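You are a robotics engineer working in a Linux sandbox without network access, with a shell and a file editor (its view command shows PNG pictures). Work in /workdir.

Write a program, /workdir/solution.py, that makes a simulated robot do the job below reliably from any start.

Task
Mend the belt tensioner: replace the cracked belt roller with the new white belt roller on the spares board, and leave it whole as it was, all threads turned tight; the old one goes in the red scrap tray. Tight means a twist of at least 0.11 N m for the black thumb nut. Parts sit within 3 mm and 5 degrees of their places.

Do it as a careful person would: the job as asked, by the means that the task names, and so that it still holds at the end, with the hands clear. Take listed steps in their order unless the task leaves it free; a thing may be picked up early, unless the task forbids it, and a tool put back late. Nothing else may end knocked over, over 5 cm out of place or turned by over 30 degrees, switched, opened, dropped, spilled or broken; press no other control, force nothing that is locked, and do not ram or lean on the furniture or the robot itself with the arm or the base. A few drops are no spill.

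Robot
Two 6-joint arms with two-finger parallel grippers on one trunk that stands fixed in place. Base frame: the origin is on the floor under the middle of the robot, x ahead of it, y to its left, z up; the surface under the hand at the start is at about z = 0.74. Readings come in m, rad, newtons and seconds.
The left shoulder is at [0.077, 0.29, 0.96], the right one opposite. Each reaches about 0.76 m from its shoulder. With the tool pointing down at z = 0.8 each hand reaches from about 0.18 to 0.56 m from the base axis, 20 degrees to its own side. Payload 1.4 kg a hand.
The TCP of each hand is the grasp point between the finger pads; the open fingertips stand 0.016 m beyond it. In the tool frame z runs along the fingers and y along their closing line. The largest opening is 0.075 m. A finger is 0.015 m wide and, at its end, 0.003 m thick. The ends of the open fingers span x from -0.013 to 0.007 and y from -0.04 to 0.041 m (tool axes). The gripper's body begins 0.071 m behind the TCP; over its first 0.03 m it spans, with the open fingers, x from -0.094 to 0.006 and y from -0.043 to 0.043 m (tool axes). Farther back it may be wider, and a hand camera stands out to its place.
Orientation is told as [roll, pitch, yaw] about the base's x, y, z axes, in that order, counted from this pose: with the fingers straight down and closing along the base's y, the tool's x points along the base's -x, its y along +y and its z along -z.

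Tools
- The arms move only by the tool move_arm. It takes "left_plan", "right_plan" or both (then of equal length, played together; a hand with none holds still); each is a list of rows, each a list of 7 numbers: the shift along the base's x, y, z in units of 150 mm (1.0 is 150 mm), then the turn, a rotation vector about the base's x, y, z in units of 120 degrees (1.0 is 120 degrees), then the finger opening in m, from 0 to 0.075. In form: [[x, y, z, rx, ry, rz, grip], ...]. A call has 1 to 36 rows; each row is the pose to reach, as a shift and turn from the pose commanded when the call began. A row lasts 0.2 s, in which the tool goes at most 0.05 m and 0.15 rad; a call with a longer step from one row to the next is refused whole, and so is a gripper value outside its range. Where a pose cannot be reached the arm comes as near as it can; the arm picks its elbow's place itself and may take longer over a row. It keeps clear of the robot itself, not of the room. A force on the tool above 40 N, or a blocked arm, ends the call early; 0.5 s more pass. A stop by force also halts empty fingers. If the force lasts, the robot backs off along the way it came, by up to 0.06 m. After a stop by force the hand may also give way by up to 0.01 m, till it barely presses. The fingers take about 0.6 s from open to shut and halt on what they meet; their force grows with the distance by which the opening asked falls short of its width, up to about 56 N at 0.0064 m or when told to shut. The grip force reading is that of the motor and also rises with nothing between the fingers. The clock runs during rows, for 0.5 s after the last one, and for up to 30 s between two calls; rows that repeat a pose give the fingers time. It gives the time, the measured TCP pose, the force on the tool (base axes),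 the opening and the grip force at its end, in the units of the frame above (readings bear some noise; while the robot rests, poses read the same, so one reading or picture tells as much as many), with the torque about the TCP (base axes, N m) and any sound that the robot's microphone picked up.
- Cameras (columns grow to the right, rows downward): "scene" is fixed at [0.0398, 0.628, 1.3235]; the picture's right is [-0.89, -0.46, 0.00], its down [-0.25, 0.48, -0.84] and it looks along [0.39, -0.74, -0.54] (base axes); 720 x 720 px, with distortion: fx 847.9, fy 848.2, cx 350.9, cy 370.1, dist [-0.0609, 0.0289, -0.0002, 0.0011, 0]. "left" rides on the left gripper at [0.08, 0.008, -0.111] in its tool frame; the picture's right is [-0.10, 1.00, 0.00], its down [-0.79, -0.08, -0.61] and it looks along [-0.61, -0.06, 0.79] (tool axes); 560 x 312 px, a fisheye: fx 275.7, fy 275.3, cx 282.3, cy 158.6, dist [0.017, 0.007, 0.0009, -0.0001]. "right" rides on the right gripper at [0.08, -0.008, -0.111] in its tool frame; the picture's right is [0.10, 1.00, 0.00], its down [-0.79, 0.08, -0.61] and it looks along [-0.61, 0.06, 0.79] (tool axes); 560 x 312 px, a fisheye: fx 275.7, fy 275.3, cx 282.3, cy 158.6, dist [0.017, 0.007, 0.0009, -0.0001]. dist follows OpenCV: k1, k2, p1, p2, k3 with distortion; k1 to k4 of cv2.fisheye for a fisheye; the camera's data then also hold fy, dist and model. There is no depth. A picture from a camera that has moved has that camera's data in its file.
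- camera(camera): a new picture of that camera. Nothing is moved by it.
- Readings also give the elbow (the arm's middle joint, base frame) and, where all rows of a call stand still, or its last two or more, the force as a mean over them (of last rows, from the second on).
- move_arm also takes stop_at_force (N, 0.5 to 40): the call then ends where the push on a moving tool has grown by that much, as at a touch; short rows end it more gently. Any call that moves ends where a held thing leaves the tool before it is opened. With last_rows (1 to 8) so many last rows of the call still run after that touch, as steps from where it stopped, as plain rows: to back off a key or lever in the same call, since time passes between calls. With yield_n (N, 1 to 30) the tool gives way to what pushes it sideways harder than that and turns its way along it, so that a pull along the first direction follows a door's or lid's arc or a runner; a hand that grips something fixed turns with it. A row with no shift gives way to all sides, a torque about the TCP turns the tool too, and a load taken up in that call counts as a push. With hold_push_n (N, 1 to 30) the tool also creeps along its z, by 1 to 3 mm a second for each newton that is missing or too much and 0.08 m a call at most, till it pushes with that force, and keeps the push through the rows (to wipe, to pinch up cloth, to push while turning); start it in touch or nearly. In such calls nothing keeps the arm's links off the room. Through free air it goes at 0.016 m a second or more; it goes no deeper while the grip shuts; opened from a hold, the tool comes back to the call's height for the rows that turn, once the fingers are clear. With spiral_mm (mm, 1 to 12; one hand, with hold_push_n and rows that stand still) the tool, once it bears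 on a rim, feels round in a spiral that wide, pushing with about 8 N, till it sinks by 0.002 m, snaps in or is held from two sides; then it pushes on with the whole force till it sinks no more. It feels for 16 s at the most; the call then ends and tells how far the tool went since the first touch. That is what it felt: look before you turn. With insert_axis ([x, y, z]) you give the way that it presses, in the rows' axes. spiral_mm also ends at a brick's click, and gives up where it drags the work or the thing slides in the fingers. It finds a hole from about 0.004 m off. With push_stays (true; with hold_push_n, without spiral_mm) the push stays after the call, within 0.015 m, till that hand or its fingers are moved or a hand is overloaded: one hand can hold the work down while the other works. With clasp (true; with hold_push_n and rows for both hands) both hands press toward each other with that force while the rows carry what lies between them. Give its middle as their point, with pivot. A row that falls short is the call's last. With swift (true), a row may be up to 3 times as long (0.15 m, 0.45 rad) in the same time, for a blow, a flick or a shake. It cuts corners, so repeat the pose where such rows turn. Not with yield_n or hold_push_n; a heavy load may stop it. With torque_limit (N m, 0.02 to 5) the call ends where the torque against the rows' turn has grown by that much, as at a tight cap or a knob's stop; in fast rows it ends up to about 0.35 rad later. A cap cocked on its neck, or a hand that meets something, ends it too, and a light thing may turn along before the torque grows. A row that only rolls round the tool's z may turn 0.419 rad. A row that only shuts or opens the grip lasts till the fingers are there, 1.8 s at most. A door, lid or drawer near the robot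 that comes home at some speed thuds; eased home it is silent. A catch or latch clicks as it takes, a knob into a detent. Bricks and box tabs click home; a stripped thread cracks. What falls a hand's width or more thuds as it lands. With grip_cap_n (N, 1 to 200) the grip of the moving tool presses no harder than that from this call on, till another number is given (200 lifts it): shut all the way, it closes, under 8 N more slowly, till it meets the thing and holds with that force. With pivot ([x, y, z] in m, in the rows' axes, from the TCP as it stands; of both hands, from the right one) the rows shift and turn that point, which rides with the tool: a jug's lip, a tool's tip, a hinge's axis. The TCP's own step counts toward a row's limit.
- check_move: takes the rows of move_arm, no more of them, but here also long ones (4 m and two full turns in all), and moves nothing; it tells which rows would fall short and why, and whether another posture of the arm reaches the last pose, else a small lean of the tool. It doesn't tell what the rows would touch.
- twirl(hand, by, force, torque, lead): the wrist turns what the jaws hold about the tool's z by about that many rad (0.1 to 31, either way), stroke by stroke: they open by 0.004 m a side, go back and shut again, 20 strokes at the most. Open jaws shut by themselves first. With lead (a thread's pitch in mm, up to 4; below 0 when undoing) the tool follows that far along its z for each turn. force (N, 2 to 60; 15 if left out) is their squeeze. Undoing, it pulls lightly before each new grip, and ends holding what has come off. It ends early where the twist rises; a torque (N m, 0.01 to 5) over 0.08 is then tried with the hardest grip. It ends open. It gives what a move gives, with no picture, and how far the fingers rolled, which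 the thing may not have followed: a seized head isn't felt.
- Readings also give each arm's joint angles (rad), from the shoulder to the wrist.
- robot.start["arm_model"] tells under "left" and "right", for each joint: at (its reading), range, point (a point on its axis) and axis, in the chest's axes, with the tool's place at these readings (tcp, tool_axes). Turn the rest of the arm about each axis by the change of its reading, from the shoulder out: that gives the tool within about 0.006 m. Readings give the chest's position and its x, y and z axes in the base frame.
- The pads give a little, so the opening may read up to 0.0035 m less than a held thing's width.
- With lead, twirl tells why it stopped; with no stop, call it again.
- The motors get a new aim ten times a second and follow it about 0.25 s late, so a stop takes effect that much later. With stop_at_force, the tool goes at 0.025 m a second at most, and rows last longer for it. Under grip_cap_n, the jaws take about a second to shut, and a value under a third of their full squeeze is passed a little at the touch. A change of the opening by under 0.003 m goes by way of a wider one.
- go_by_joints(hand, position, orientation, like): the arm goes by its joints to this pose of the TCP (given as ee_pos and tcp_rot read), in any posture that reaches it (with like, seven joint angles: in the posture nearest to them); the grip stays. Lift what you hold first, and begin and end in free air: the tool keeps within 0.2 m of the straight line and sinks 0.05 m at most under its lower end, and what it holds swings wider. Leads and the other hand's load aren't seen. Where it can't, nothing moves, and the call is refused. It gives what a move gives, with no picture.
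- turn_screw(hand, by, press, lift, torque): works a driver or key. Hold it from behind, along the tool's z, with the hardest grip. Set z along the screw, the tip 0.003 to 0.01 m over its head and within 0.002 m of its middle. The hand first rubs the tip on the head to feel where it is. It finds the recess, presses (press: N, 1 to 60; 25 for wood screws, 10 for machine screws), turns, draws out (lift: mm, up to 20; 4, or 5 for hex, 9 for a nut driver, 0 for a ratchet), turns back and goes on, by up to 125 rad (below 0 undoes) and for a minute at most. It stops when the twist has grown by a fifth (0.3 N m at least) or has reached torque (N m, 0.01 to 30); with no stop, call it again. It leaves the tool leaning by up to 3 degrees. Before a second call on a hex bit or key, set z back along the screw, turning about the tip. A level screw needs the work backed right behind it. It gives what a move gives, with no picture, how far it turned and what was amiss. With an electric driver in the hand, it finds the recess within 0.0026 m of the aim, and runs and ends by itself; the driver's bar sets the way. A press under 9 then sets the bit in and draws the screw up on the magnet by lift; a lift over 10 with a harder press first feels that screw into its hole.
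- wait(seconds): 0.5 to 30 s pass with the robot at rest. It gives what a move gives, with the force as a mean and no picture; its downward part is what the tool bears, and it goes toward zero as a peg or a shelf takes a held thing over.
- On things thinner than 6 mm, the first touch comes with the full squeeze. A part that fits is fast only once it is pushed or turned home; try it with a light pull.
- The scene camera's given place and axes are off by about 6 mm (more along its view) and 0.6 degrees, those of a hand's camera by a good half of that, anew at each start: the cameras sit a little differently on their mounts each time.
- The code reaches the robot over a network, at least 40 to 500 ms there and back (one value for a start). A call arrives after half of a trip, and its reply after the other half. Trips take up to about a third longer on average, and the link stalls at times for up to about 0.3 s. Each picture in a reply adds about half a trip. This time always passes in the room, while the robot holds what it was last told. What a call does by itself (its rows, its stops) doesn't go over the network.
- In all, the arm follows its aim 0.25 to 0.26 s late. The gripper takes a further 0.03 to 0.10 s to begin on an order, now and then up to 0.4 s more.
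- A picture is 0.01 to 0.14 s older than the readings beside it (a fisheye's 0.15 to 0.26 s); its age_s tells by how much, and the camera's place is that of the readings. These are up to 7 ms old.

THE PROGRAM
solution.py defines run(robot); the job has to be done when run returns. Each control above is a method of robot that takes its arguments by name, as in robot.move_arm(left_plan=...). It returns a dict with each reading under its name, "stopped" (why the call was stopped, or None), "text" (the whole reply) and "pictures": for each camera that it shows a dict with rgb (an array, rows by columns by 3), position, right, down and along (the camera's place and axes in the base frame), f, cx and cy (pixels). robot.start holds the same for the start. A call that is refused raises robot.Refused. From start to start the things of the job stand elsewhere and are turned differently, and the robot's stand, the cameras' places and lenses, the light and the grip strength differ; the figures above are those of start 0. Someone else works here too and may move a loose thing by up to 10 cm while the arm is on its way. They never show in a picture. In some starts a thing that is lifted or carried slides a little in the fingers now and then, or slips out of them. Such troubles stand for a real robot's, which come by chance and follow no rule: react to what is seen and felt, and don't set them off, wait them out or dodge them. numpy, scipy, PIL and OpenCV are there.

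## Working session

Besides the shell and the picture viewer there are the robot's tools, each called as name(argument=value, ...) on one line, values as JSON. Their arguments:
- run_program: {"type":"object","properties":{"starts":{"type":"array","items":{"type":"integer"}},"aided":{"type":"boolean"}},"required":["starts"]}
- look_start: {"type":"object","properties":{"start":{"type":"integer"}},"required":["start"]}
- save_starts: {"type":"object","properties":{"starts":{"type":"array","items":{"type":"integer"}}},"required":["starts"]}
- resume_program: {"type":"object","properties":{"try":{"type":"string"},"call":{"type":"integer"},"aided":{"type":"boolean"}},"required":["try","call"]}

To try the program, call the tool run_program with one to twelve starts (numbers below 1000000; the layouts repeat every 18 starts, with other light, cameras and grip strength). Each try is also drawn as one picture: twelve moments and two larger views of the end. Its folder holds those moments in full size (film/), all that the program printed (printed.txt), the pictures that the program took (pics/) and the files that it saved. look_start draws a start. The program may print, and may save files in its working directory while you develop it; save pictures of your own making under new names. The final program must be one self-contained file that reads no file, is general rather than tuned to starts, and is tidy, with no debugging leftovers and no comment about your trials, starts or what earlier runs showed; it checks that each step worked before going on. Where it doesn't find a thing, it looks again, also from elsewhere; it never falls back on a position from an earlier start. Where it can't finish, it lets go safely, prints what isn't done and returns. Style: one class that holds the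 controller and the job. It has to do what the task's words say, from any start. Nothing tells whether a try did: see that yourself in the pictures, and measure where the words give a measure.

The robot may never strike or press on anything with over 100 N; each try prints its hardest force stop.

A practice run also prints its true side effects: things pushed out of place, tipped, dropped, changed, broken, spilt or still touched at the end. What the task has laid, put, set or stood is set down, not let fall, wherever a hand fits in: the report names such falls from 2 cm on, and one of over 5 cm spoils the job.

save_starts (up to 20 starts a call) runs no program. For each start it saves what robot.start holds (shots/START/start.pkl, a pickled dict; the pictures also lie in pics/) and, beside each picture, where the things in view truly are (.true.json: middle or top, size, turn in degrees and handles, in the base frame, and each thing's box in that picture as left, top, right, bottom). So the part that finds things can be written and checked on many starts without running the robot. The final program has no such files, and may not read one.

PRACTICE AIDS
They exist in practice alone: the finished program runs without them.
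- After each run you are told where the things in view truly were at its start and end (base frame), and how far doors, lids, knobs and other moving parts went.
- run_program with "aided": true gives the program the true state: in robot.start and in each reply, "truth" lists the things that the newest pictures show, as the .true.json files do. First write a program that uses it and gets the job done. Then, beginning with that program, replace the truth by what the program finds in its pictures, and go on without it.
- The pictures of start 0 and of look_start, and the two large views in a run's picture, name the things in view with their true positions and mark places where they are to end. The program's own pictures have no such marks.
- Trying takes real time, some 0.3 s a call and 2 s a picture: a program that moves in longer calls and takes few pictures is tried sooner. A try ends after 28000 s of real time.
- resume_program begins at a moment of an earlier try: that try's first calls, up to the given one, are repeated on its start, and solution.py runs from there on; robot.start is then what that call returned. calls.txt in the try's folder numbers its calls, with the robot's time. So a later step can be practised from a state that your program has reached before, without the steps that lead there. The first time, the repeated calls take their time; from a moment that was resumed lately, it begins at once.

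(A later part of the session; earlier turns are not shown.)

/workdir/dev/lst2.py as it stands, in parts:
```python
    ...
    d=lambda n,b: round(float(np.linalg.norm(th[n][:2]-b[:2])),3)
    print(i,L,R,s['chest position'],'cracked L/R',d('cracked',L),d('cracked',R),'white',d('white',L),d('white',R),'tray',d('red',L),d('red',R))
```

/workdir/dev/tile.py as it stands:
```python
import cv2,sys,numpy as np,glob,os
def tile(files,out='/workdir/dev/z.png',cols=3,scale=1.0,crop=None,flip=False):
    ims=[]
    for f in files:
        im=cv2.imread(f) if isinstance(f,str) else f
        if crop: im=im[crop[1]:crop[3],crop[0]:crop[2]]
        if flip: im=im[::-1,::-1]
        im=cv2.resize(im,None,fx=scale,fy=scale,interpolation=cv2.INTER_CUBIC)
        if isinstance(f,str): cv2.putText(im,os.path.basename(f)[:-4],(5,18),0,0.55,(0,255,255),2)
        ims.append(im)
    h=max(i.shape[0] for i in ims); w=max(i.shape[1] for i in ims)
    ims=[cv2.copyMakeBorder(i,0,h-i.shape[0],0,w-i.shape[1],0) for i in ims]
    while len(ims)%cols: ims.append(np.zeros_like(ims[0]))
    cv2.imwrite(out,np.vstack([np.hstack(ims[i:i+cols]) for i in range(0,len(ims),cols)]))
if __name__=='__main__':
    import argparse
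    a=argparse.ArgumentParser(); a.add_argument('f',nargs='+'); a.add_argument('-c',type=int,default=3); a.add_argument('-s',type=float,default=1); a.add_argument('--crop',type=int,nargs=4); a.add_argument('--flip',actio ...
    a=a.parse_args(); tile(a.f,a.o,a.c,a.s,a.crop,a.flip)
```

View /workdir/dev/z.png

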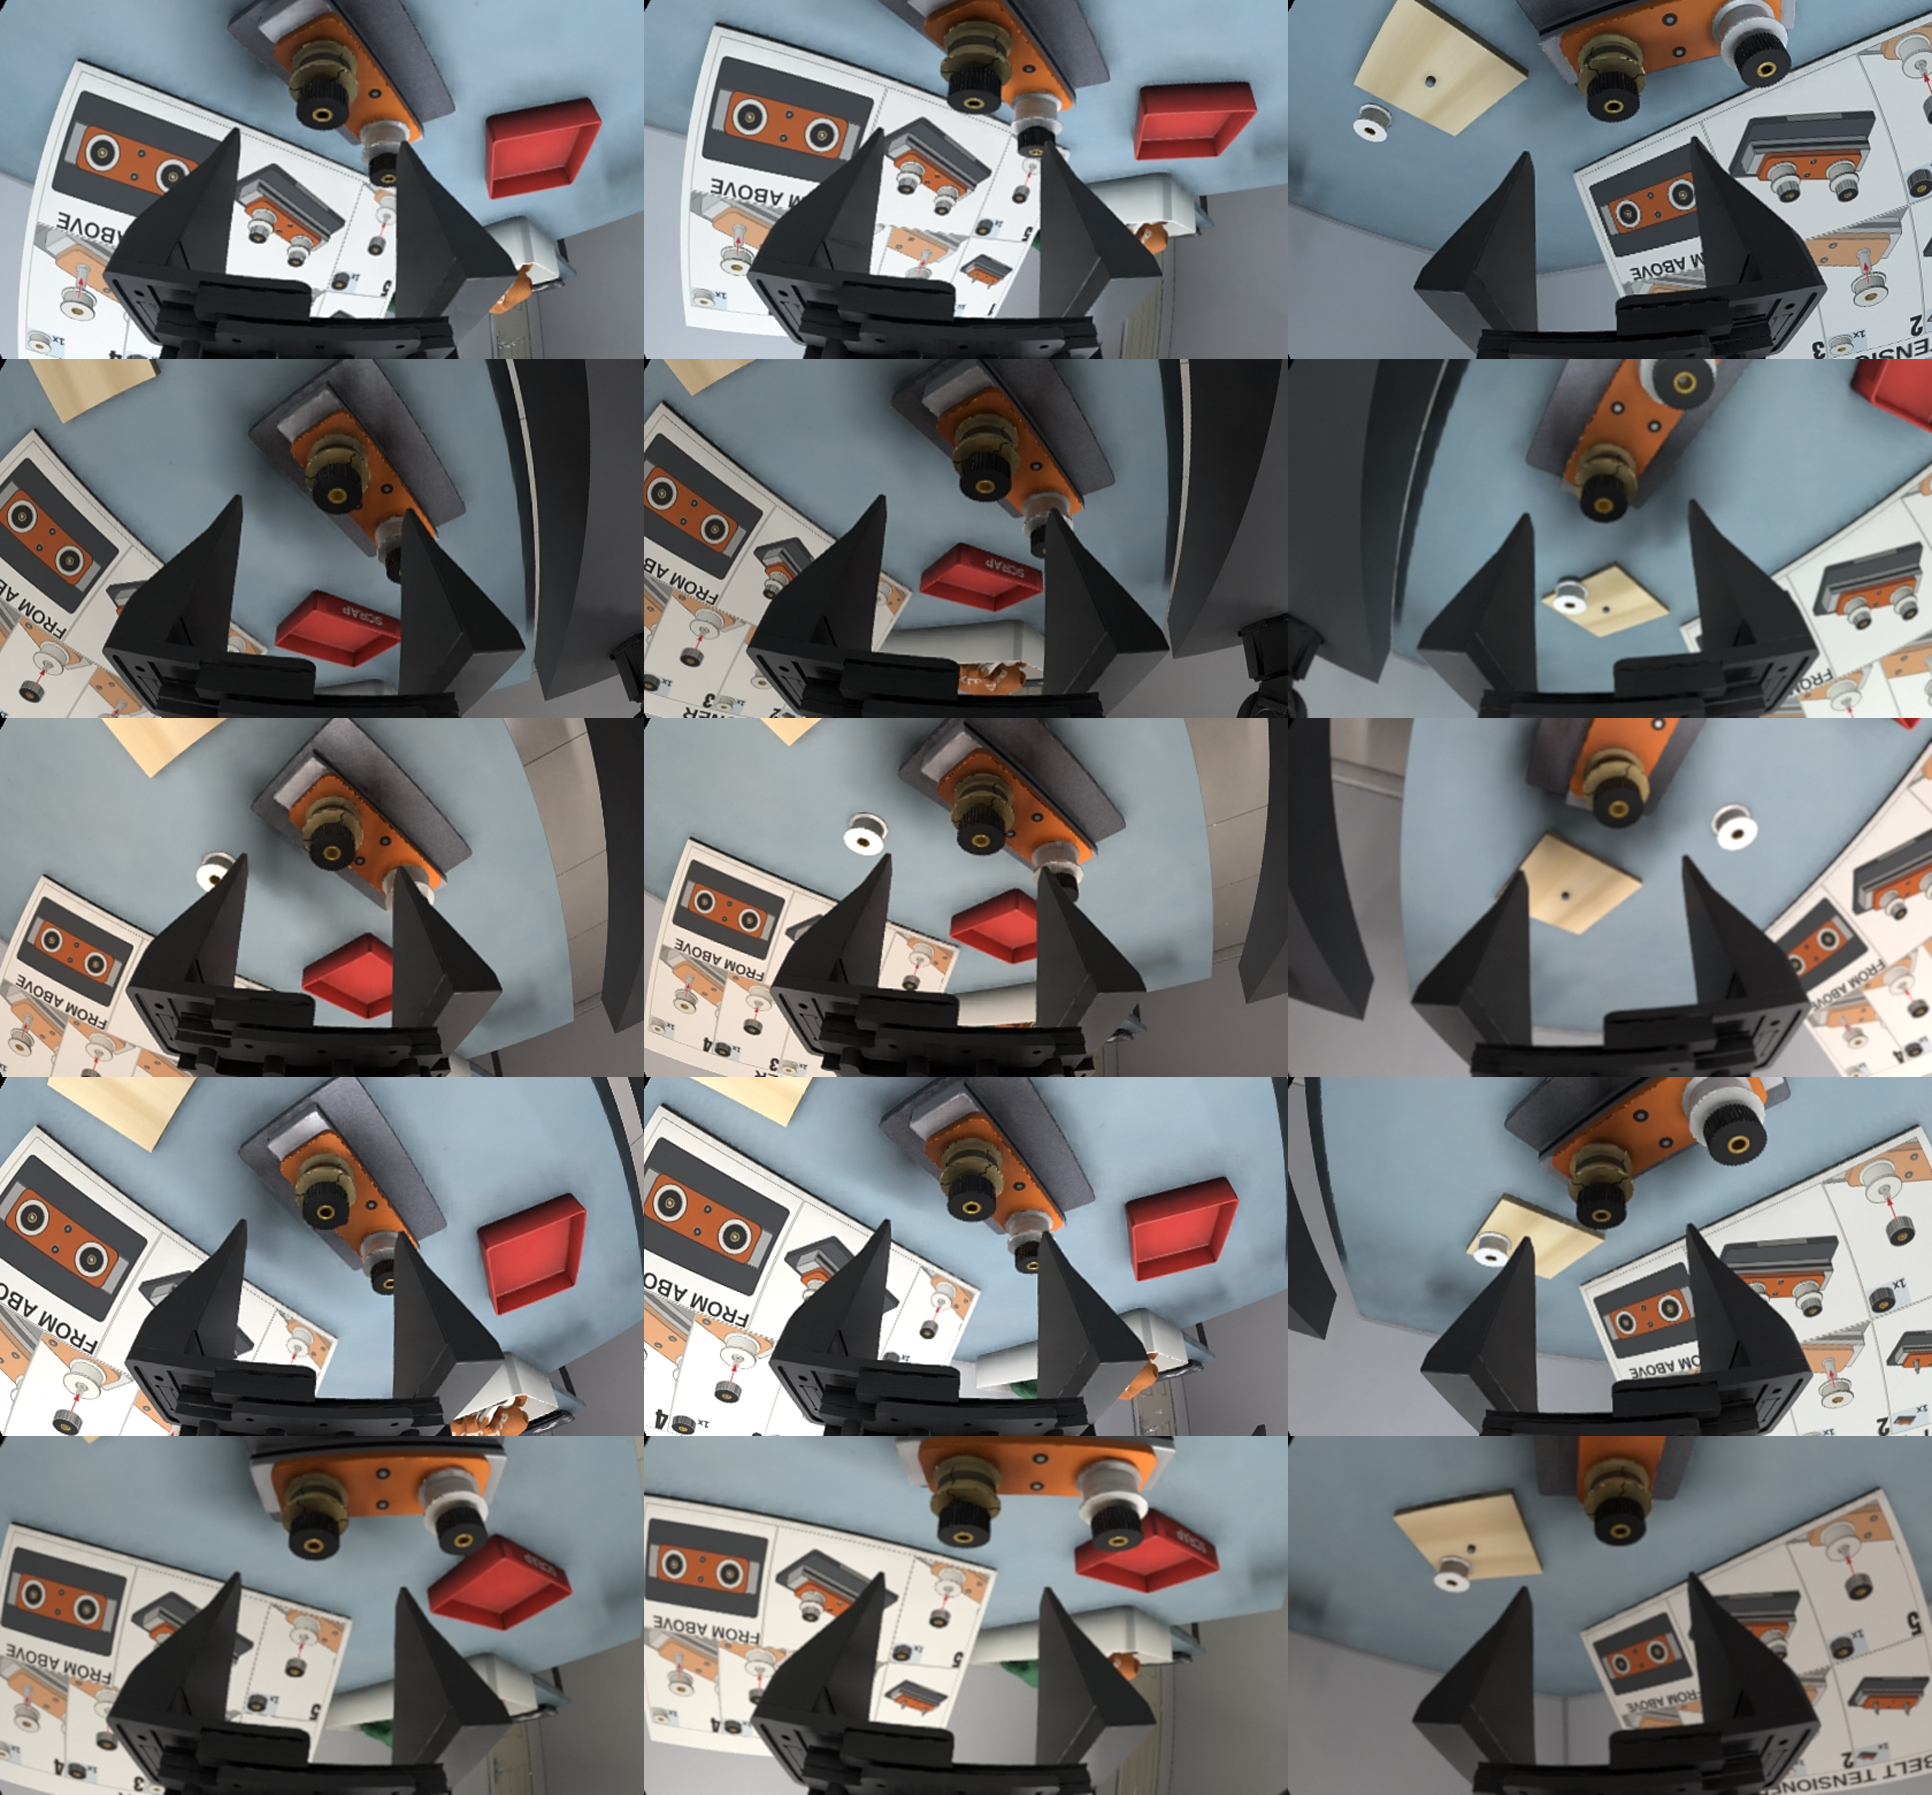

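```bash
cd /workdir; cat > dev/vis.py <<'E'
import numpy as np, cv2
from scipy.spatial.transform import Rotation as Rot
from scipy.ndimage import map_coordinates, gaussian_filter1d
UP=np.array([0,0,1.])
def turn(v): return Rot.from_rotvec(v).as_matrix()
def frame(R=np.eye(3),p=(0,0,0)):
    T=np.eye(4); T[:3,:3]=R; T[:3,3]=p; return T
def apply(T,P): return np.asarray(P)@T[:3,:3].T+T[:3,3]
inv=np.linalg.inv
class View:
    def __init__(s,pic):
        s.rgb=pic['rgb'].astype(np.float32); s.h,s.w=s.rgb.shape[:2]
        A=np.array([pic['right'],pic['down'],pic['along']],float).T
        u,_,vt=np.linalg.svd(A)
        s.pose=frame(u@vt,pic['position'])
        s.f=np.array([pic['f'],pic.get('fy',pic['f'])]); s.c=np.array([pic['cx'],pic['cy']])
        s.dist=np.array(pic.get('dist',np.zeros(5)),float); s.fish=pic.get('model')=='fisheye'
        r,g,b=np.moveaxis(s.rgb,2,0); lum=(r+g+b)/3
        s.cues=dict(orange=r-g,dark=-lum,bright=lum,brass=r-b,grey=r-g-0.15*lum, screw=-r)
    def pix(s,Q):
        x,y,z=Q[...,0],Q[...,1],Q[...,2]; k=s.dist
        if s.fish:
            r=np.hypot(x,y)+1e-12; t=np.arctan2(r,z); t2=t*t
            m=t*(1+t2*(k[0]+t2*(k[1]+t2*(k[2]+t2*k[3]))))/r
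            u,v=x*m,y*m
        else:
            z=np.maximum(z,1e-6); x,y=x/z,y/z; r2=np.minimum(x*x+y*y,1.5)
            m=1+r2*(k[0]+r2*(k[1]+r2*k[4]))
            u=x*m+2*k[2]*x*y+k[3]*(r2+2*x*x); v=y*m+k[2]*(r2+2*y*y)+2*k[3]*x*y
        return np.stack([u,v],-1)*s.f+s.c
    def project(s,P): return s.pix(apply(inv(s.pose),P))
    def rays(s,uv):
        m=(np.asarray(uv,float)-s.c)/s.f; d=np.linalg.norm(m,axis=-1)+1e-12; k=s.dist; t=d.copy()
        for _ in range(8):
            t2=t*t
            t=d/(1+t2*(k[0]+t2*(k[1]+(t2*(k[2]+t2*k[3]) if s.fish else t2*k[4]))))
        if not s.fish: t=np.arctan(t)
        return np.concatenate([m*(np.sin(t)/d)[...,None],np.cos(t)[...,None]],-1)@s.pose[:3,:3].T
    def at_height(s,uv,z):
        d=s.rays(uv); o=s.pose[:3,3]
        return o+d*((z-o[2])/d[...,2])[...,None]
class Solid:
    """upright prism with rounded rectangular outline"""
    def __init__(s,x,y,hx,hy,r,z0,z1,cue=None,weight=1.,top=None,bottom=True,step=0.003):
        s.c=np.array([x,y]); s.half=np.array([hx,hy]); s.r=r; s.z0=z0; s.z1=z1; s.cue=cue; s.weight=weight; s.bottom=bottom; s.top=top; s.step=step
    def outline(s,n=None):
        a,b=s.half-s.r; Q=[];N=[]
        m=n[0] if n else max(3,int(round(s.r*np.pi/2/s.step)))
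        for k,(sx,sy) in enumerate([(1,1),(-1,1),(-1,-1),(1,-1)]):
            t=(k+(np.arange(m)+.5)/m)*np.pi/2; nn=np.c_[np.cos(t),np.sin(t)]
            Q.append([sx*a,sy*b]+s.r*nn); N.append(nn)
            L=(a,b)[k%2]; j=n[1+k%2] if n else int(round(2*L/s.step))
            if j:
                e=np.array([np.cos((k+1)*np.pi/2),np.sin((k+1)*np.pi/2)]); d=np.array([-e[1],e[0]])
                Q.append([sx*a,sy*b]+s.r*e+np.outer((np.arange(j)+.5)/j*2*L,d)); N.append(np.tile(e,(j,1)))
        return np.vstack(Q)+s.c,np.vstack(N)
    def counts(s):
        a,b=s.half-s.r
        return max(3,int(round(s.r*np.pi/2/s.step))),int(round(2*a/s.step)),int(round(2*b/s.step))
    def flat_distance(s,P):
        q=np.abs(P[...,:2]-s.c)-(s.half-s.r)
        return np.linalg.norm(np.maximum(q,0),axis=-1)+np.minimum(q.max(-1),0)-s.r
    def hides(s,P,eye,margin):
        if s.z1<=s.z0: return np.zeros(len(P),bool)
        d=eye-P; dz=np.where(np.abs(d[:,2])<1e-6,1e-6,d[:,2])
        t=np.sort(np.c_[(s.z0-P[:,2])/dz,(s.z1+margin-P[:,2])/dz],1).clip(0,1)
        ok=(t[:,1]-t[:,0]>1e-4)&(P[:,2]<s.z1-1e-4)
        tt=t[:,:1]+(t[:,1:]-t[:,:1])*np.linspace(0.02,1,14)
        return ok&(s.flat_distance(P[:,None]+tt[...,None]*d[:,None]).min(1)<margin)
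    def edges(s,eye,n=None):
        """points, tangents, outward directions, valid"""
        Q,N=s.outline(n); front=((eye[:2]-Q)*N).sum(1)>0; z=np.zeros(len(Q))
        Tn=np.c_[-N[:,1],N[:,0],z]; N3=np.c_[N,z]
        if s.z1<=s.z0: return np.c_[Q,z+s.z1],Tn,N3,z==0
        P=[np.c_[Q,z+s.z1],np.c_[Q,z+s.z0]]; T=[Tn,Tn]; O=[N3,N3]
        V=[~front|(s.top=='all'),front&s.bottom]
        if s.half.max()<=s.r+1e-9 and s.z1-s.z0>0.005:
            e=eye[:2]-s.c; D=np.linalg.norm(e); hs=np.linspace(s.z0+.002,s.z1-.002,4)
            for sg in(1,-1):
                a=np.arctan2(e[1],e[0])+sg*np.arccos(min(1,s.r/D)); nn=np.array([np.cos(a),np.sin(a)])
                P.append(np.c_[np.tile(s.c+s.r*nn,(4,1)),hs]); T.append(np.tile(UP,(4,1))); O.append(np.tile([*nn,0],(4,1))); V.append(np.full(4,D>2*s.r))
        return np.vstack(P),np.vstack(T),np.vstack(O),np.concatenate(V)
def disc(x,y,r,z0,z1,*a,**k): return Solid(x,y,r,r,r,z0,z1,*a,**k)
def model_edges(solids,eye,counts=None):
    out=[]
    for i,s in enumerate(solids):
        if s.cue is None: continue
        P,T,O,V=s.edges(eye,counts[i] if counts else None)
        if counts is None:
            for j,o in enumerate(solids):
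                if j!=i: V&=~o.hides(P,eye,0.0007)
        out.append((P,T,O,V,np.full(len(P),i)))
    return [np.concatenate(x) for x in zip(*out)]
def measure(view,solids,T,reach,mask=None):
    C=inv(view.pose)@T; eye=inv(C)[:3,3]
    P,Tn,O,V,I=model_edges(solids,eye)
    uv=view.pix(apply(C,P)); t=view.pix(apply(C,P+1e-4*Tn))-uv; o=view.pix(apply(C,P+1e-4*O))-uv
    n=np.c_[t[:,1],-t[:,0]]; n/=np.linalg.norm(n,axis=1,keepdims=True)+1e-12; n*=np.sign((n*o).sum(1))[:,None]
    V&=(uv>3).all(1)&(uv<[view.w-4,view.h-4]).all(1)
    if mask is not None:
        q=np.round(uv).astype(int).clip(0,[view.w-1,view.h-1]); V&=~mask[q[:,1],q[:,0]]
    idx=np.flatnonzero(V); P,uv,n,I=P[V],uv[V],n[V],I[V]
    s=np.arange(-reach-3,reach+3.01,.5); prof=np.zeros((len(P),len(s)))
    for cue in {x.cue for x in solids if x.cue}:
        k=np.array([solids[i].cue==cue for i in I],bool)
        for side in(-1,0,1):
            q=uv[k,None]+s[:,None]*n[k,None]+side*n[k,None,::-1]*[1,-1]
            prof[k]+=map_coordinates(view.cues[cue],[q[...,1],q[...,0]],order=1,mode='nearest')/3
    g=-gaussian_filter1d(prof,1.4,axis=1,order=1)*2
    peak=(g>=np.roll(g,1,1))&(g>np.roll(g,-1,1))&(np.abs(s)<=reach)
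    sc=np.where(peak,g*np.exp(-.5*(s/reach)**2),0); j=sc.argmax(1).clip(1,len(s)-2); a=np.arange(len(P))
    g0,g1,g2=g[a,j-1],g[a,j],g[a,j+1]
    off=s[j]+.25*(g0-g2)/np.minimum(g0-2*g1+g2,-1e-6)
    w=np.clip((sc[a,j]-1.0)/4,0,1)*np.array([solids[i].weight for i in I])
    return dict(P=P,n=n,target=uv+np.where(w>0,off,0)[:,None]*n,w=w,I=I,idx=idx,uv=uv,eye=eye,g=g1)
def moved(T,x,about):
    R=turn(x[3:]); return frame(R,about-R@about+x[:3])@T
def fit(view,solids,T,about,sigma,reaches=(8,8,5,3,2.5,2.5),mask=None,prior=None):
    prior=T if prior is None else prior; Ci=inv(view.pose)
    for reach in reaches:
        m=measure(view,solids,T,reach,mask)
        if len(m['P'])<8: return T,dict(m,good=0,res=np.zeros(len(m['P'])))
        for it in range(4):
            c=apply(T,about)
            def res(T): return ((view.pix(apply(Ci@T,m['P']))-m['target'])*m['n']).sum(1)
            r=res(T); J=np.stack([(res(moved(T,e*1e-5,c))-r)/1e-5 for e in np.eye(6)],1)
            w=m['w']/(1+(r/(reach*(.5 if it==0 else .22)))**2)**(1 if it<2 else 2)
            d=np.r_[c-apply(prior,about),Rot.from_matrix(T[:3,:3]@prior[:3,:3].T).as_rotvec()]
            H=J.T@(J*w[:,None])+np.diag(1/np.square(sigma))
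            T=moved(T,-np.linalg.solve(H,J.T@(w*r)+d/np.square(sigma)),c)
    r=res(T); m['res']=r; m['H']=H; m['wr']=w
    W=np.array([solids[i].weight for i in m['I']])
    m['good']=float((W*((np.abs(r)<1)&(m['w']>0.2*W))).sum()/W.sum())
    return T,m
def draw(view,T,m,scale=3,box=None):
    im=cv2.resize(view.rgb.astype(np.uint8)[:,:,::-1],None,fx=scale,fy=scale,interpolation=cv2.INTER_CUBIC)
    uv=view.project(apply(T,m['P']))
    for p,r,w in zip(uv,m['res'],m['w']):
        cv2.circle(im,tuple(np.round(((p+.5)*scale-.5)*16).astype(int)),16,(0,255,0) if abs(r)<1 and w>0.05 else (0,0,255),-1,cv2.LINE_AA,4)
    if box: im=im[box[1]*scale:box[3]*scale,box[0]*scale:box[2]*scale]
    return im
E
cat > dev/cal1.py <<'E'
import sys,pickle; sys.path.insert(0,'/workdir/dev')
from vis import *
from tile import tile
from basic import rpy
G=dict(bz=.010,br=.006,rx=.075,ry=.02,rz=.036,px=.062,py=.022,pr=.007,pz0=.036,pz=.042,sy=.012,sr=.0036,sz=.0422,nr=.013,ir=.005,hr=.003,bx=.08,by=.05,fr=.018,ft=.0025,dr=.015,nz=.08)
def tens(G):
    g=type('g',(),G)
    S=[Solid(0,0,g.bx,g.by,g.br,0,g.bz,'grey',.4,bottom=False,step=.005),
       Solid(0,0,g.rx,g.ry,.001,g.bz,g.rz),
       Solid(0,0,g.px,g.py,g.pr,g.pz0,g.pz,'orange',1.)]
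    S+=[disc(0,y,g.sr,g.sz,g.sz,'screw',1.) for y in(-g.sy,g.sy)]
    for x in(.038,-.038):
        c='bright' if x<0 else None
        S+=[disc(x,0,g.fr,.043,.043+g.ft,None),disc(x,0,g.dr,.043+g.ft,.063-g.ft),disc(x,0,g.fr,.063-g.ft,.063,None),
            disc(x,0,g.nr,.064,g.nz,'dark',.7),disc(x,0,g.ir,g.nz,g.nz,'brass',1.)]
    return S
def hand_mask(v,name):
    m=np.zeros((v.h,v.w),np.uint8)
    if name=='right': pts=[[(211,122),(226,122),(216,255),(290,255),(290,285),(340,285),(343,135),(362,132),(400,185),(455,250),(455,312),(100,312),(105,245),(135,200)]]
    else: pts=[[(560-x+4,y) for x,y in [(211,122),(226,122),(216,255),(290,255),(290,285),(340,285),(343,135),(362,132),(400,185),(455,250),(455,312),(100,312),(105,245),(135,200)]]]
    cv2.fillPoly(m,np.array(pts,np.int32),1)
    return cv2.dilate(m,np.ones((13,13),np.uint8))>0
def true_T(e):
    t=[t for t in e['truth'] if t['name']=='tensioner base'][0]
    return frame(turn([0,0,np.radians(t['yaw'])]),[*t['centre'][:2],.74])
def coarse(v,S,T,mask):
    # chamfer-like search over picture shifts
    C=inv(v.pose)@T; m=measure(v,S,T,2,None)
    sc=np.zeros((81,81))
    grads={c:(cv2.Sobel(cv2.GaussianBlur(v.cues[c],(0,0),2),-1,1,0)/8*~mask,cv2.Sobel(cv2.GaussianBlur(v.cues[c],(0,0),2),-1,0,1)/8*~mask) for c in {s.cue for s in S if s.cue}}
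    grads={c:[np.pad(x,60) for x in g] for c,g in grads.items()}
    for uv,n,i in zip(m['uv'],m['n'],m['I']):
        x,y=np.round(uv).astype(int)+60; gx,gy=grads[S[i].cue]
        sc+=S[i].weight*np.clip(-(gx[y-40:y+41,x-40:x+41]*n[0]+gy[y-40:y+41,x-40:x+41]*n[1]),-2,5)
    dy,dx=np.array(np.unravel_index(sc.argmax(),sc.shape))-40
    c=m['uv'].mean(0); a,b=v.rays(c),v.rays(c+[dx,dy]); R=turn(np.cross(a,b)); o=v.pose[:3,3]
    return frame(R,o-R@o)@T
if __name__=='__main__':
    out=[];ims=[]
    for s in (0,4,8,13,17,5):
        L=pickle.load(open(f'/workdir/runs/004_start{s}/log.pkl','rb'))
        for k,e in enumerate(L[:-1]):
            v=View(e['pic']); S=tens(G); T0=true_T(e); mask=hand_mask(v,e['cam'])
            T=coarse(v,S,T0,mask); ab=np.array([.038,0,.07])
            T,m=fit(v,S,T,ab,np.array([.02]*3+[.1]*3),mask=mask)
            d=(apply(T,ab)-apply(T0,ab))*1e3; w=np.degrees(Rot.from_matrix(T[:3,:3]@T0[:3,:3].T).as_rotvec())
            if s in(0,4): print(s,e['cam'],e['tag'],d.round(1),w.round(1),round(m['good'],2),len(m['P']))
            out.append((s,k,e,T,m['good']))
            if s in(4,17) and k in(0,1,4,10): ims.append(draw(v,T,m,2,(100,0,500,200)))
    pickle.dump(out,open('/workdir/dev/cal1.pkl','wb'))
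    tile(ims,cols=2)
E
time python3 dev/cal1.py
```

```text
0 right (0.12, 10, 0) [14.6 21.7  0.4] [ 1.9 -4.3  1.2] 0.84 245
0 right (0.07, 10, 0) [12.  22.6 -1. ] [ 1.3 -3.7  1.1] 0.8 201
0 right (0.035, 10, 0) [ 9.9 21.3 -0.8] [ 1.3 -3.2  1. ] 0.8 171
0 right (0.035, 10, -40) [11.2 15.   1.9] [ 1.6 -4.7  0.9] 0.71 234
0 right (0.035, 10, 40) [ 2.2 23.4  2.8] [ 2.4 -4.2  1.7] 0.78 242
0 right (0.04, 25, 0) [ 8.3 19.5  9.3] [ 0.7 -2.3 -1.3] 0.77 161
0 right (0.07, 30, -25) [ 9.1 19.9 12.3] [ 1.1 -2.7 -0.5] 0.73 220
0 right (0.07, 30, 25) [ 7.8 19.7 10.7] [ 0.8 -5.3  0.2] 0.79 208
0 right (0.12, 10, 0) [12.4 22.2  0.4] [ 1.7 -4.   1.2] 0.83 245
0 left (0.12, 25, 0) [  2.3 -21.4   4.1] [-4.2 -0.9 -2.1] 0.74 86
0 left (0.07, 25, 0) [  2.7 -18.    4.9] [-2.1 -0.4 -1. ] 0.81 127
0 left (0.035, 25, 0) [  1.  -16.9   5.1] [-3.7  0.7 -2.9] 0.76 168
0 left (0.035, 25, -40) [ -2.6 -19.2   6. ] [-4.2 -0.7 -2.7] 0.84 182
0 left (0.035, 25, 40) [ -2.  -11.6   5. ] [-3.9  2.2 -4. ] 0.76 183
0 left (0.04, 40, 0) [  1.  -15.1  11.9] [-2.9  0.5 -2.7] 0.73 159
0 left (0.07, 45, -25) [  1.1 -21.2  12.4] [-4.4 -1.5 -2.8] 0.76 91
0 left (0.07, 45, 25) [ -0.5 -13.7  10.2] [-0.8  1.6 -0.7] 0.85 70
0 left (0.12, 25, 0) [  1.7 -19.7   3.5] [-3.9 -0.5 -1.9] 0.78 82
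4 right (0.12, 25, 0) [-1.9 -3.6 -1.6] [-0.2 -0.1 -1.1] 0.84 160
4 right (0.07, 25, 0) [ 0.3 -2.5 -0.6] [ 0.4  0.3 -1.3] 0.79 204
4 right (0.035, 25, 0) [-1.4 -3.1  1. ] [-0.9  1.2 -2.3] 0.74 189
4 right (0.035, 25, -40) [-6.2  1.4  0.7] [ 0.3  1.8 -1.2] 0.8 215
4 right (0.035, 25, 40) [ 1.6 -2.8 -0.4] [-0.1 -0.  -0.9] 0.8 252
4 right (0.04, 40, 0) [-2.1 -0.5  0.9] [-0.8  1.6 -2.4] 0.69 164
4 right (0.07, 45, -25) [-4.6  0.5  2.5] [ 0.2  2.  -2. ] 0.77 130
4 right (0.07, 45, 25) [ 3.4  1.6 -4.3] [ 0.7  0.5 -1. ] 0.81 153
4 right (0.12, 25, 0) [-2.6 -2.3 -2. ] [ 0.   0.1 -0.9] 0.8 162
4 left (0.12, 25, 0) [-1.4 -0.1 -1.7] [-1.5  0.9 -0.6] 0.97 35
4 left (0.07, 25, 0) [-2.6 -0.4  1.6] [ 0.6  2.  -1.7] 0.86 136
4 left (0.035, 25, 0) [-3.8  0.8  1.8] [-0.8  2.9 -3.5] 0.81 170
4 left (0.035, 25, -40) [-0.6  1.6  0.7] [-0.3  1.6 -1.1] 0.72 125
4 left (0.035, 25, 40) [-5.  -1.6  1.4] [ 0.4  3.  -2.2] 0.8 221
4 left (0.04, 40, 0) [-1.2  1.8  0.5] [ 0.9  2.8 -1.8] 0.74 149
4 left (0.07, 45, -25) [ 0.6 -0.2 -0.2] [-0.5 -0.1  0.3] 0.93 39
4 left (0.07, 45, 25) [-1.9 -0.4 -1.9] [ 0.7  0.2 -1.1] 0.96 69
4 left (0.12, 25, 0) [-0.4 -0.7 -3.4] [-1.4  0.3 -1.9] 0.97 37
real	0m12.082s
user	0m11.790s
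sys	0m0.445s
```

View /workdir/dev/z.png

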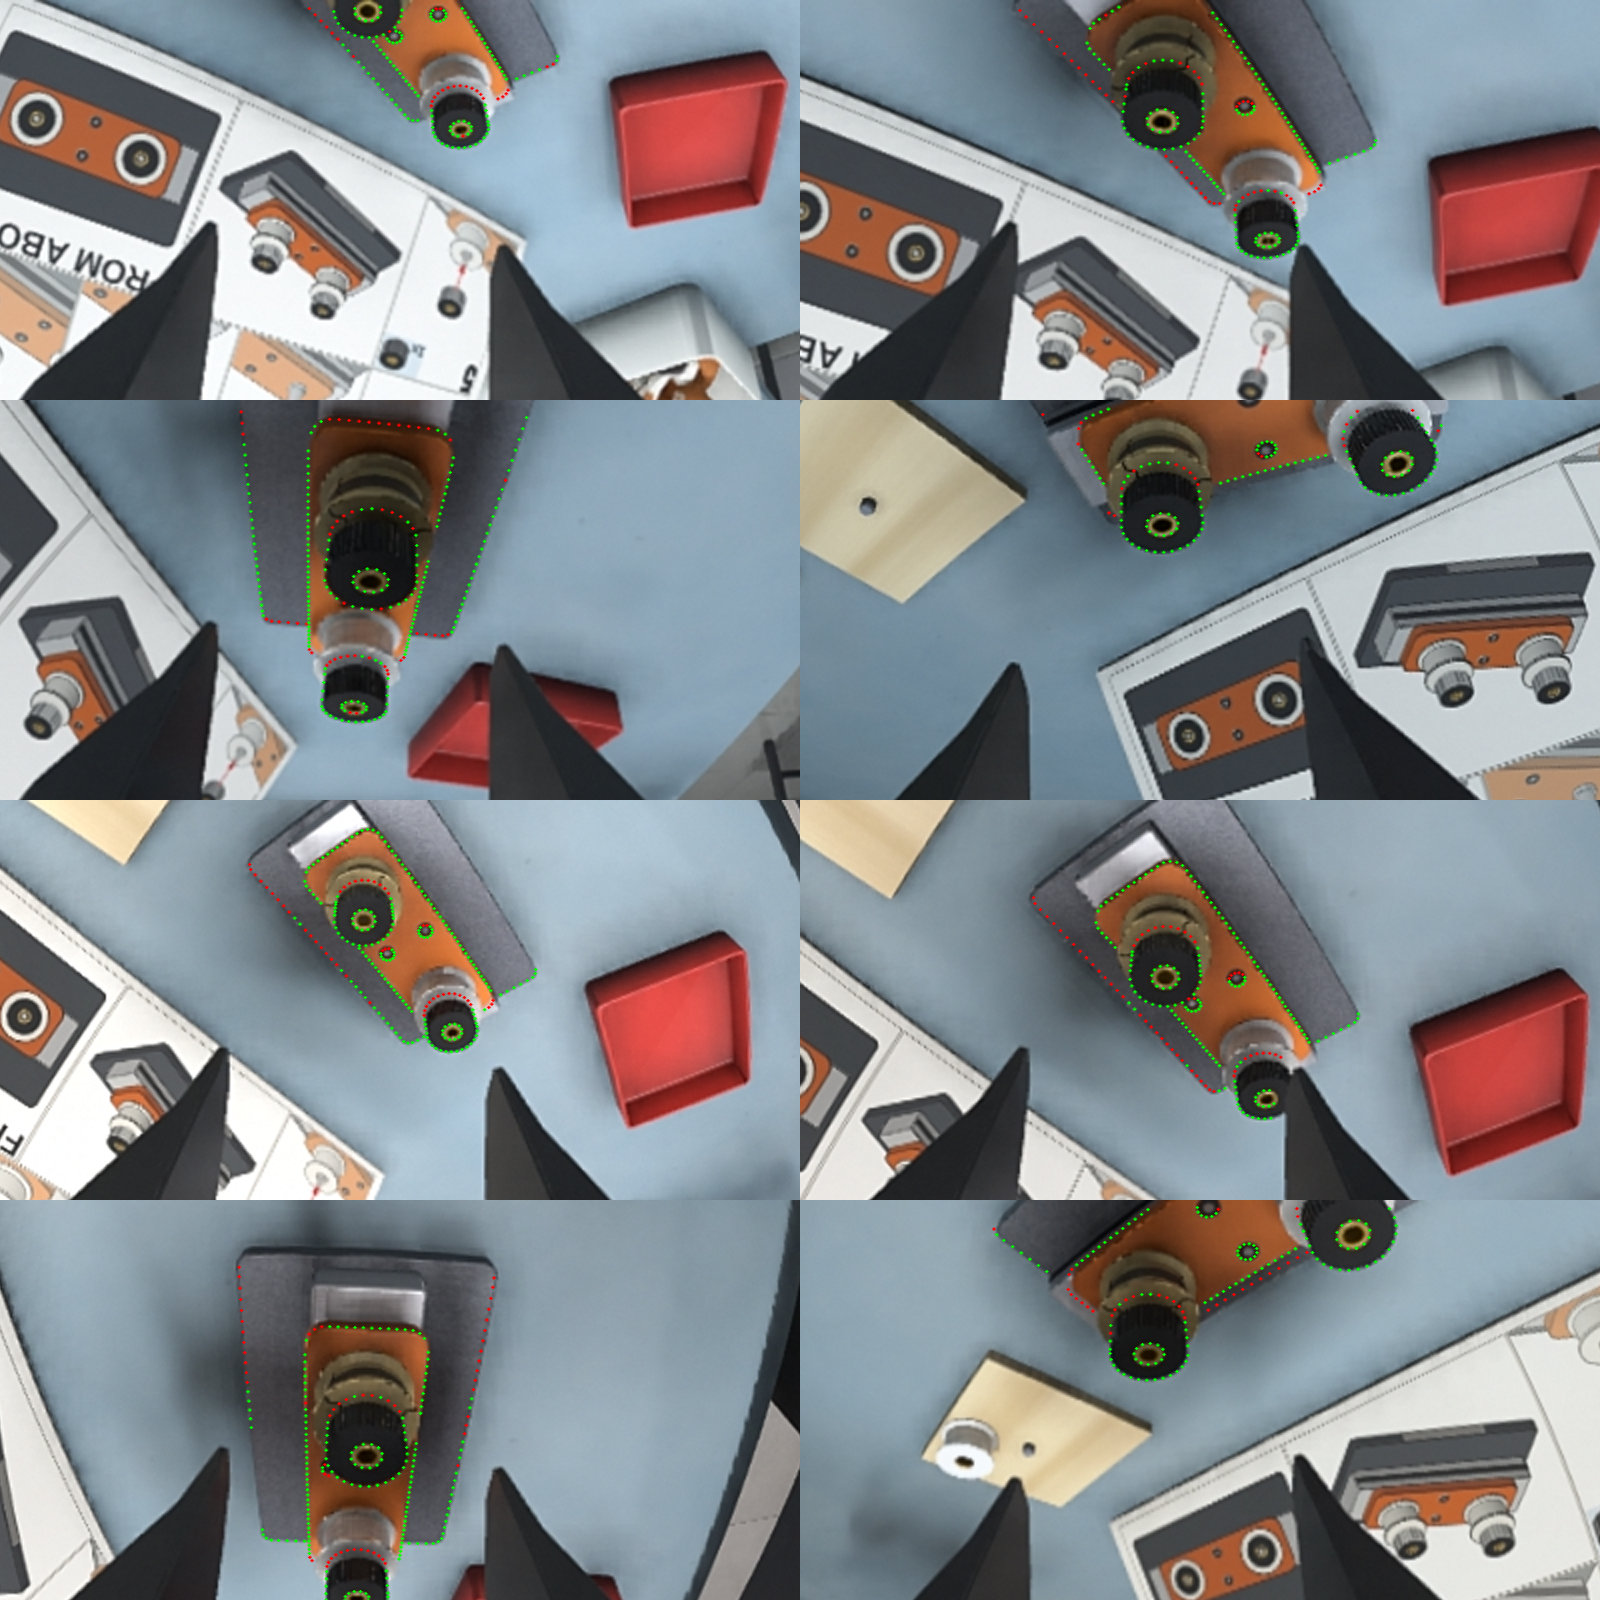

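```bash
cd /workdir; cat > dev/cal2.py <<'E'
import sys,pickle; sys.path.insert(0,'/workdir/dev')
from cal1 import *
G.update(nb=.066,rz1=.063,rz0=.043,wr=.018,slot0=.02,slot1=.026,sr=.0034)
def tens(G):
    g=type('g',(),G)
    S=[Solid(0,0,g.bx,g.by,g.br,0,g.bz,'grey',.4,bottom=False,step=.005),
       Solid(0,0,g.rx,g.ry,.001,g.bz,g.rz),
       Solid(0,0,g.px,g.py,g.pr,g.pz0,g.pz,'orange',1.)]
    S+=[disc(0,y,g.sr,g.sz,g.sz,'screw',1.) for y in(-g.sy,g.sy)]
    for x in(.038,-.038):
        S+=[disc(x,0,g.fr,g.rz0,g.rz0+g.ft,None),disc(x,0,g.dr,g.rz0+g.ft,g.rz1-g.ft),disc(x,0,g.wr,g.rz1-g.ft,g.rz1,'bright' if x<0 else None,.3,bottom=False),
            disc(x,0,g.nr,g.nb,g.nz,'dark',.7),disc(x,0,g.ir,g.nz+g.iz,g.nz+g.iz,'brass',1.)]
    return S
G['iz']=0
D=pickle.load(open('/workdir/dev/cal1.pkl','rb'))
free=['bz','br','bx','by','px','py','pr','pz0','pz','sy','sr','sz','nr','nb','ir','iz','wr','rz1']
V=[View(d[2]['pic']) for d in D]; M=[hand_mask(v,d[2]['cam']) for v,d in zip(V,D)]; Ts=[d[3] for d in D]
ab=np.array([.038,0,.07])
for it in range(5):
    S=tens(G); cnt=[s.counts() for s in S]
    H=np.eye(len(free))/.003**2; b=np.zeros(len(free)); goods=[]
    for i,v in enumerate(V):
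        Ts[i],m=fit(v,S,Ts[i],ab,np.array([.02]*3+[.1]*3),(4,3,2.5),mask=M[i]); T=Ts[i]
        goods.append(m['good'])
        if len(m['P'])<130 or m['good']<.6: continue
        Ci=inv(v.pose); c=apply(T,ab)
        res=lambda T,P:((v.pix(apply(Ci@T,P))-m['target'])*m['n']).sum(1)
        r=res(T,m['P']); J=np.stack([(res(moved(T,e*1e-5,c),m['P'])-r)/1e-5 for e in np.eye(6)],1)
        K=[]
        for f in free:
            P=model_edges(tens(dict(G,**{f:G[f]+1e-6})),m['eye'],cnt)[0][m['idx']]
            K.append((res(T,P)-r)/1e-6)
        K=np.array(K).T; w=m['w']/(1+(r/.8)**2)
        A=J.T@(J*w[:,None]); B=J.T@(K*w[:,None])
        H+=K.T@(K*w[:,None])-B.T@np.linalg.solve(A,B); b+=K.T@(w*r)-B.T@np.linalg.solve(A,J.T@(w*r))
    x=-np.linalg.solve(H,b)
    for f,d in zip(free,x): G[f]+=d
    print(round(np.mean(goods),3),{f:round(float(G[f])*1e3,2) for f in free})
pickle.dump((G,Ts),open('/workdir/dev/cal2.pkl','wb'))
for d,T in zip(D,Ts):
    s,k,e=d[:3]
    if e['tag'][0]>.1 or s not in(0,13,17): continue
    T0=true_T(e)
    dd=(apply(T,ab)-apply(T0,ab))*1e3; w=np.degrees(Rot.from_matrix(T[:3,:3]@T0[:3,:3].T).as_rotvec())
    print(s,e['cam'],e['tag'],dd.round(1),w.round(1))
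E
time python3 dev/cal2.py
```

```text
0.79 {'bz': 10.12, 'br': 6.47, 'bx': 80.63, 'by': 50.38, 'px': 61.82, 'py': 22.01, 'pr': 7.65, 'pz0': 34.8, 'pz': 40.64, 'sy': 12.03, 'sr': 3.83, 'sz': 41.03, 'nr': 12.78, 'nb': 65.84, 'ir': 5.01, 'iz': 0.19, 'wr': 18.06, 'rz1': 63.08}
0.884 {'bz': 10.29, 'br': 6.3, 'bx': 80.87, 'by': 50.3, 'px': 61.96, 'py': 21.97, 'pr': 8.43, 'pz0': 33.95, 'pz': 40.04, 'sy': 12.02, 'sr': 3.96, 'sz': 40.65, 'nr': 12.72, 'nb': 66.04, 'ir': 5.0, 'iz': 0.24, 'wr': 18.08, 'rz1': 63.12}
0.9 {'bz': 10.62, 'br': 5.95, 'bx': 80.67, 'by': 50.19, 'px': 61.96, 'py': 21.95, 'pr': 8.47, 'pz0': 33.67, 'pz': 39.96, 'sy': 12.02, 'sr': 3.98, 'sz': 40.6, 'nr': 12.72, 'nb': 66.68, 'ir': 5.0, 'iz': 0.26, 'wr': 18.09, 'rz1': 63.14}
0.912 {'bz': 10.98, 'br': 5.7, 'bx': 80.45, 'by': 50.06, 'px': 61.89, 'py': 21.9, 'pr': 8.43, 'pz0': 33.63, 'pz': 40.1, 'sy': 12.01, 'sr': 3.99, 'sz': 40.69, 'nr': 12.73, 'nb': 67.82, 'ir': 5.01, 'iz': 0.29, 'wr': 18.08, 'rz1': 63.2}
0.955 {'bz': 11.16, 'br': 5.58, 'bx': 80.35, 'by': 50.0, 'px': 61.86, 'py': 21.88, 'pr': 8.4, 'pz0': 33.63, 'pz': 40.19, 'sy': 12.01, 'sr': 3.99, 'sz': 40.74, 'nr': 12.76, 'nb': 68.41, 'ir': 5.01, 'iz': 0.31, 'wr': 18.07, 'rz1': 63.26}
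0 right (0.07, 10, 0) [11.5 22.   0.8] [ 1.7 -4.4  1.2]
0 right (0.035, 10, 0) [ 9.9 21.5 -0.5] [ 1.9 -4.3  1.2]
0 right (0.035, 10, -40) [10.3 14.8  3.1] [ 1.5 -4.3  1. ]
0 right (0.035, 10, 40) [ 2.2 23.   3.9] [ 1.7 -4.3  1.6]
0 right (0.04, 25, 0) [ 8.1 19.1  9.9] [ 1.5 -4.6 -0. ]
0 right (0.07, 30, -25) [ 9.6 19.7 12.5] [ 1.5 -4.5  0.2]
0 right (0.07, 30, 25) [ 9.  21.9  9.1] [ 1.7 -5.   0.7]
0 left (0.07, 25, 0) [  2.7 -18.    5.4] [-3.5 -0.9 -2.6]
0 left (0.035, 25, 0) [  0.8 -16.8   5.6] [-3.5 -0.7 -2.8]
0 left (0.035, 25, -40) [ -2.6 -19.2   6.4] [-4.4 -0.7 -2.8]
0 left (0.035, 25, 40) [ -1.  -11.8   4.5] [-2.9  0.3 -2.6]
0 left (0.04, 40, 0) [  1.6 -15.9  11.8] [-3.2 -1.3 -3.1]
0 left (0.07, 45, -25) [  0.6 -18.1  14. ] [-3.9 -2.1 -2.8]
0 left (0.07, 45, 25) [  0.1 -14.2  10.1] [-2.2 -0.2 -2.5]
13 right (0.07, 10, 0) [ 3.9 14.5 -7.9] [ 3.6 -1.1 -2.6]
13 right (0.035, 10, 0) [ 2.8 13.9 -8.3] [ 3.7 -0.9 -2.4]
13 right (0.035, 10, -40) [ 4.   8.5 -5. ] [ 3.4 -1.  -2.8]
13 right (0.035, 10, 40) [-2.9 13.9 -5. ] [ 3.3 -0.7 -2.2]
13 right (0.04, 25, 0) [ 2.8 13.1  0.4] [ 3.8 -0.9 -2.3]
13 right (0.07, 30, -25) [ 3.9 14.4  1. ] [ 4.  -0.8 -2. ]
13 right (0.07, 30, 25) [ 1.5 17.3 -0.1] [ 3.8 -0.7 -1.6]
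13 left (0.07, 10, 0) [-11.1  15.1  -1.2] [1.5 4.7 3.7]
13 left (0.035, 10, 0) [-8.4 14.6 -2.3] [1.6 4.8 3.9]
13 left (0.035, 10, -40) [-11.2  20.4  -0.4] [2.3 5.2 4. ]
13 left (0.035, 10, 40) [-3.5 12.6 -1. ] [1.2 4.4 4.4]
13 left (0.04, 25, 0) [-8.5 11.3 -7.3] [0.6 5.5 2.6]
13 left (0.07, 30, -25) [-13.8  17.5  -6.6] [1.2 6.5 2.2]
13 left (0.07, 30, 25) [-8.  11.4 -9.3] [0.1 5.  1.4]
17 right (0.07, 10, 0) [ 9.7  9.4 -1.7] [ 0.6 -2.4  2.4]
17 right (0.035, 10, 0) [ 8.4  9.6 -1.6] [ 0.5 -2.4  2.4]
17 right (0.035, 10, -40) [ 7.1  4.7 -0.7] [ 0.4 -1.8  2.5]
17 right (0.035, 10, 40) [ 3.8 13.9  1.1] [ 1.  -2.4  2.7]
17 right (0.04, 25, 0) [9.4 9.9 3.8] [ 0.3 -2.8  1.6]
17 right (0.07, 30, -25) [8.3 7.7 6. ] [-0.  -2.1  1.6]
17 right (0.07, 30, 25) [ 8.7 11.9  4.6] [ 0.4 -3.   1.9]
17 left (0.07, 25, 0) [  3.2 -14.    8.9] [-1.3 -1.4 -2. ]
17 left (0.035, 25, 0) [  1.8 -13.6   9. ] [-1.2 -1.3 -2. ]
17 left (0.035, 25, -40) [ -0.5 -14.5   8.9] [-2.  -1.5 -2. ]
17 left (0.035, 25, 40) [  0.6 -13.3   9.1] [-0.8 -0.5 -2.2]
17 left (0.04, 40, 0) [  2.  -13.7  12.3] [-1.  -1.4 -1.8]
17 left (0.07, 45, -25) [  3.1 -15.8  11.9] [-1.3 -2.4 -0.7]
17 left (0.07, 45, 25) [  1.1 -13.1  11.6] [-0.3 -0.9 -1.4]
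real	0m33.580s
user	0m33.177s
sys	0m0.583s
```

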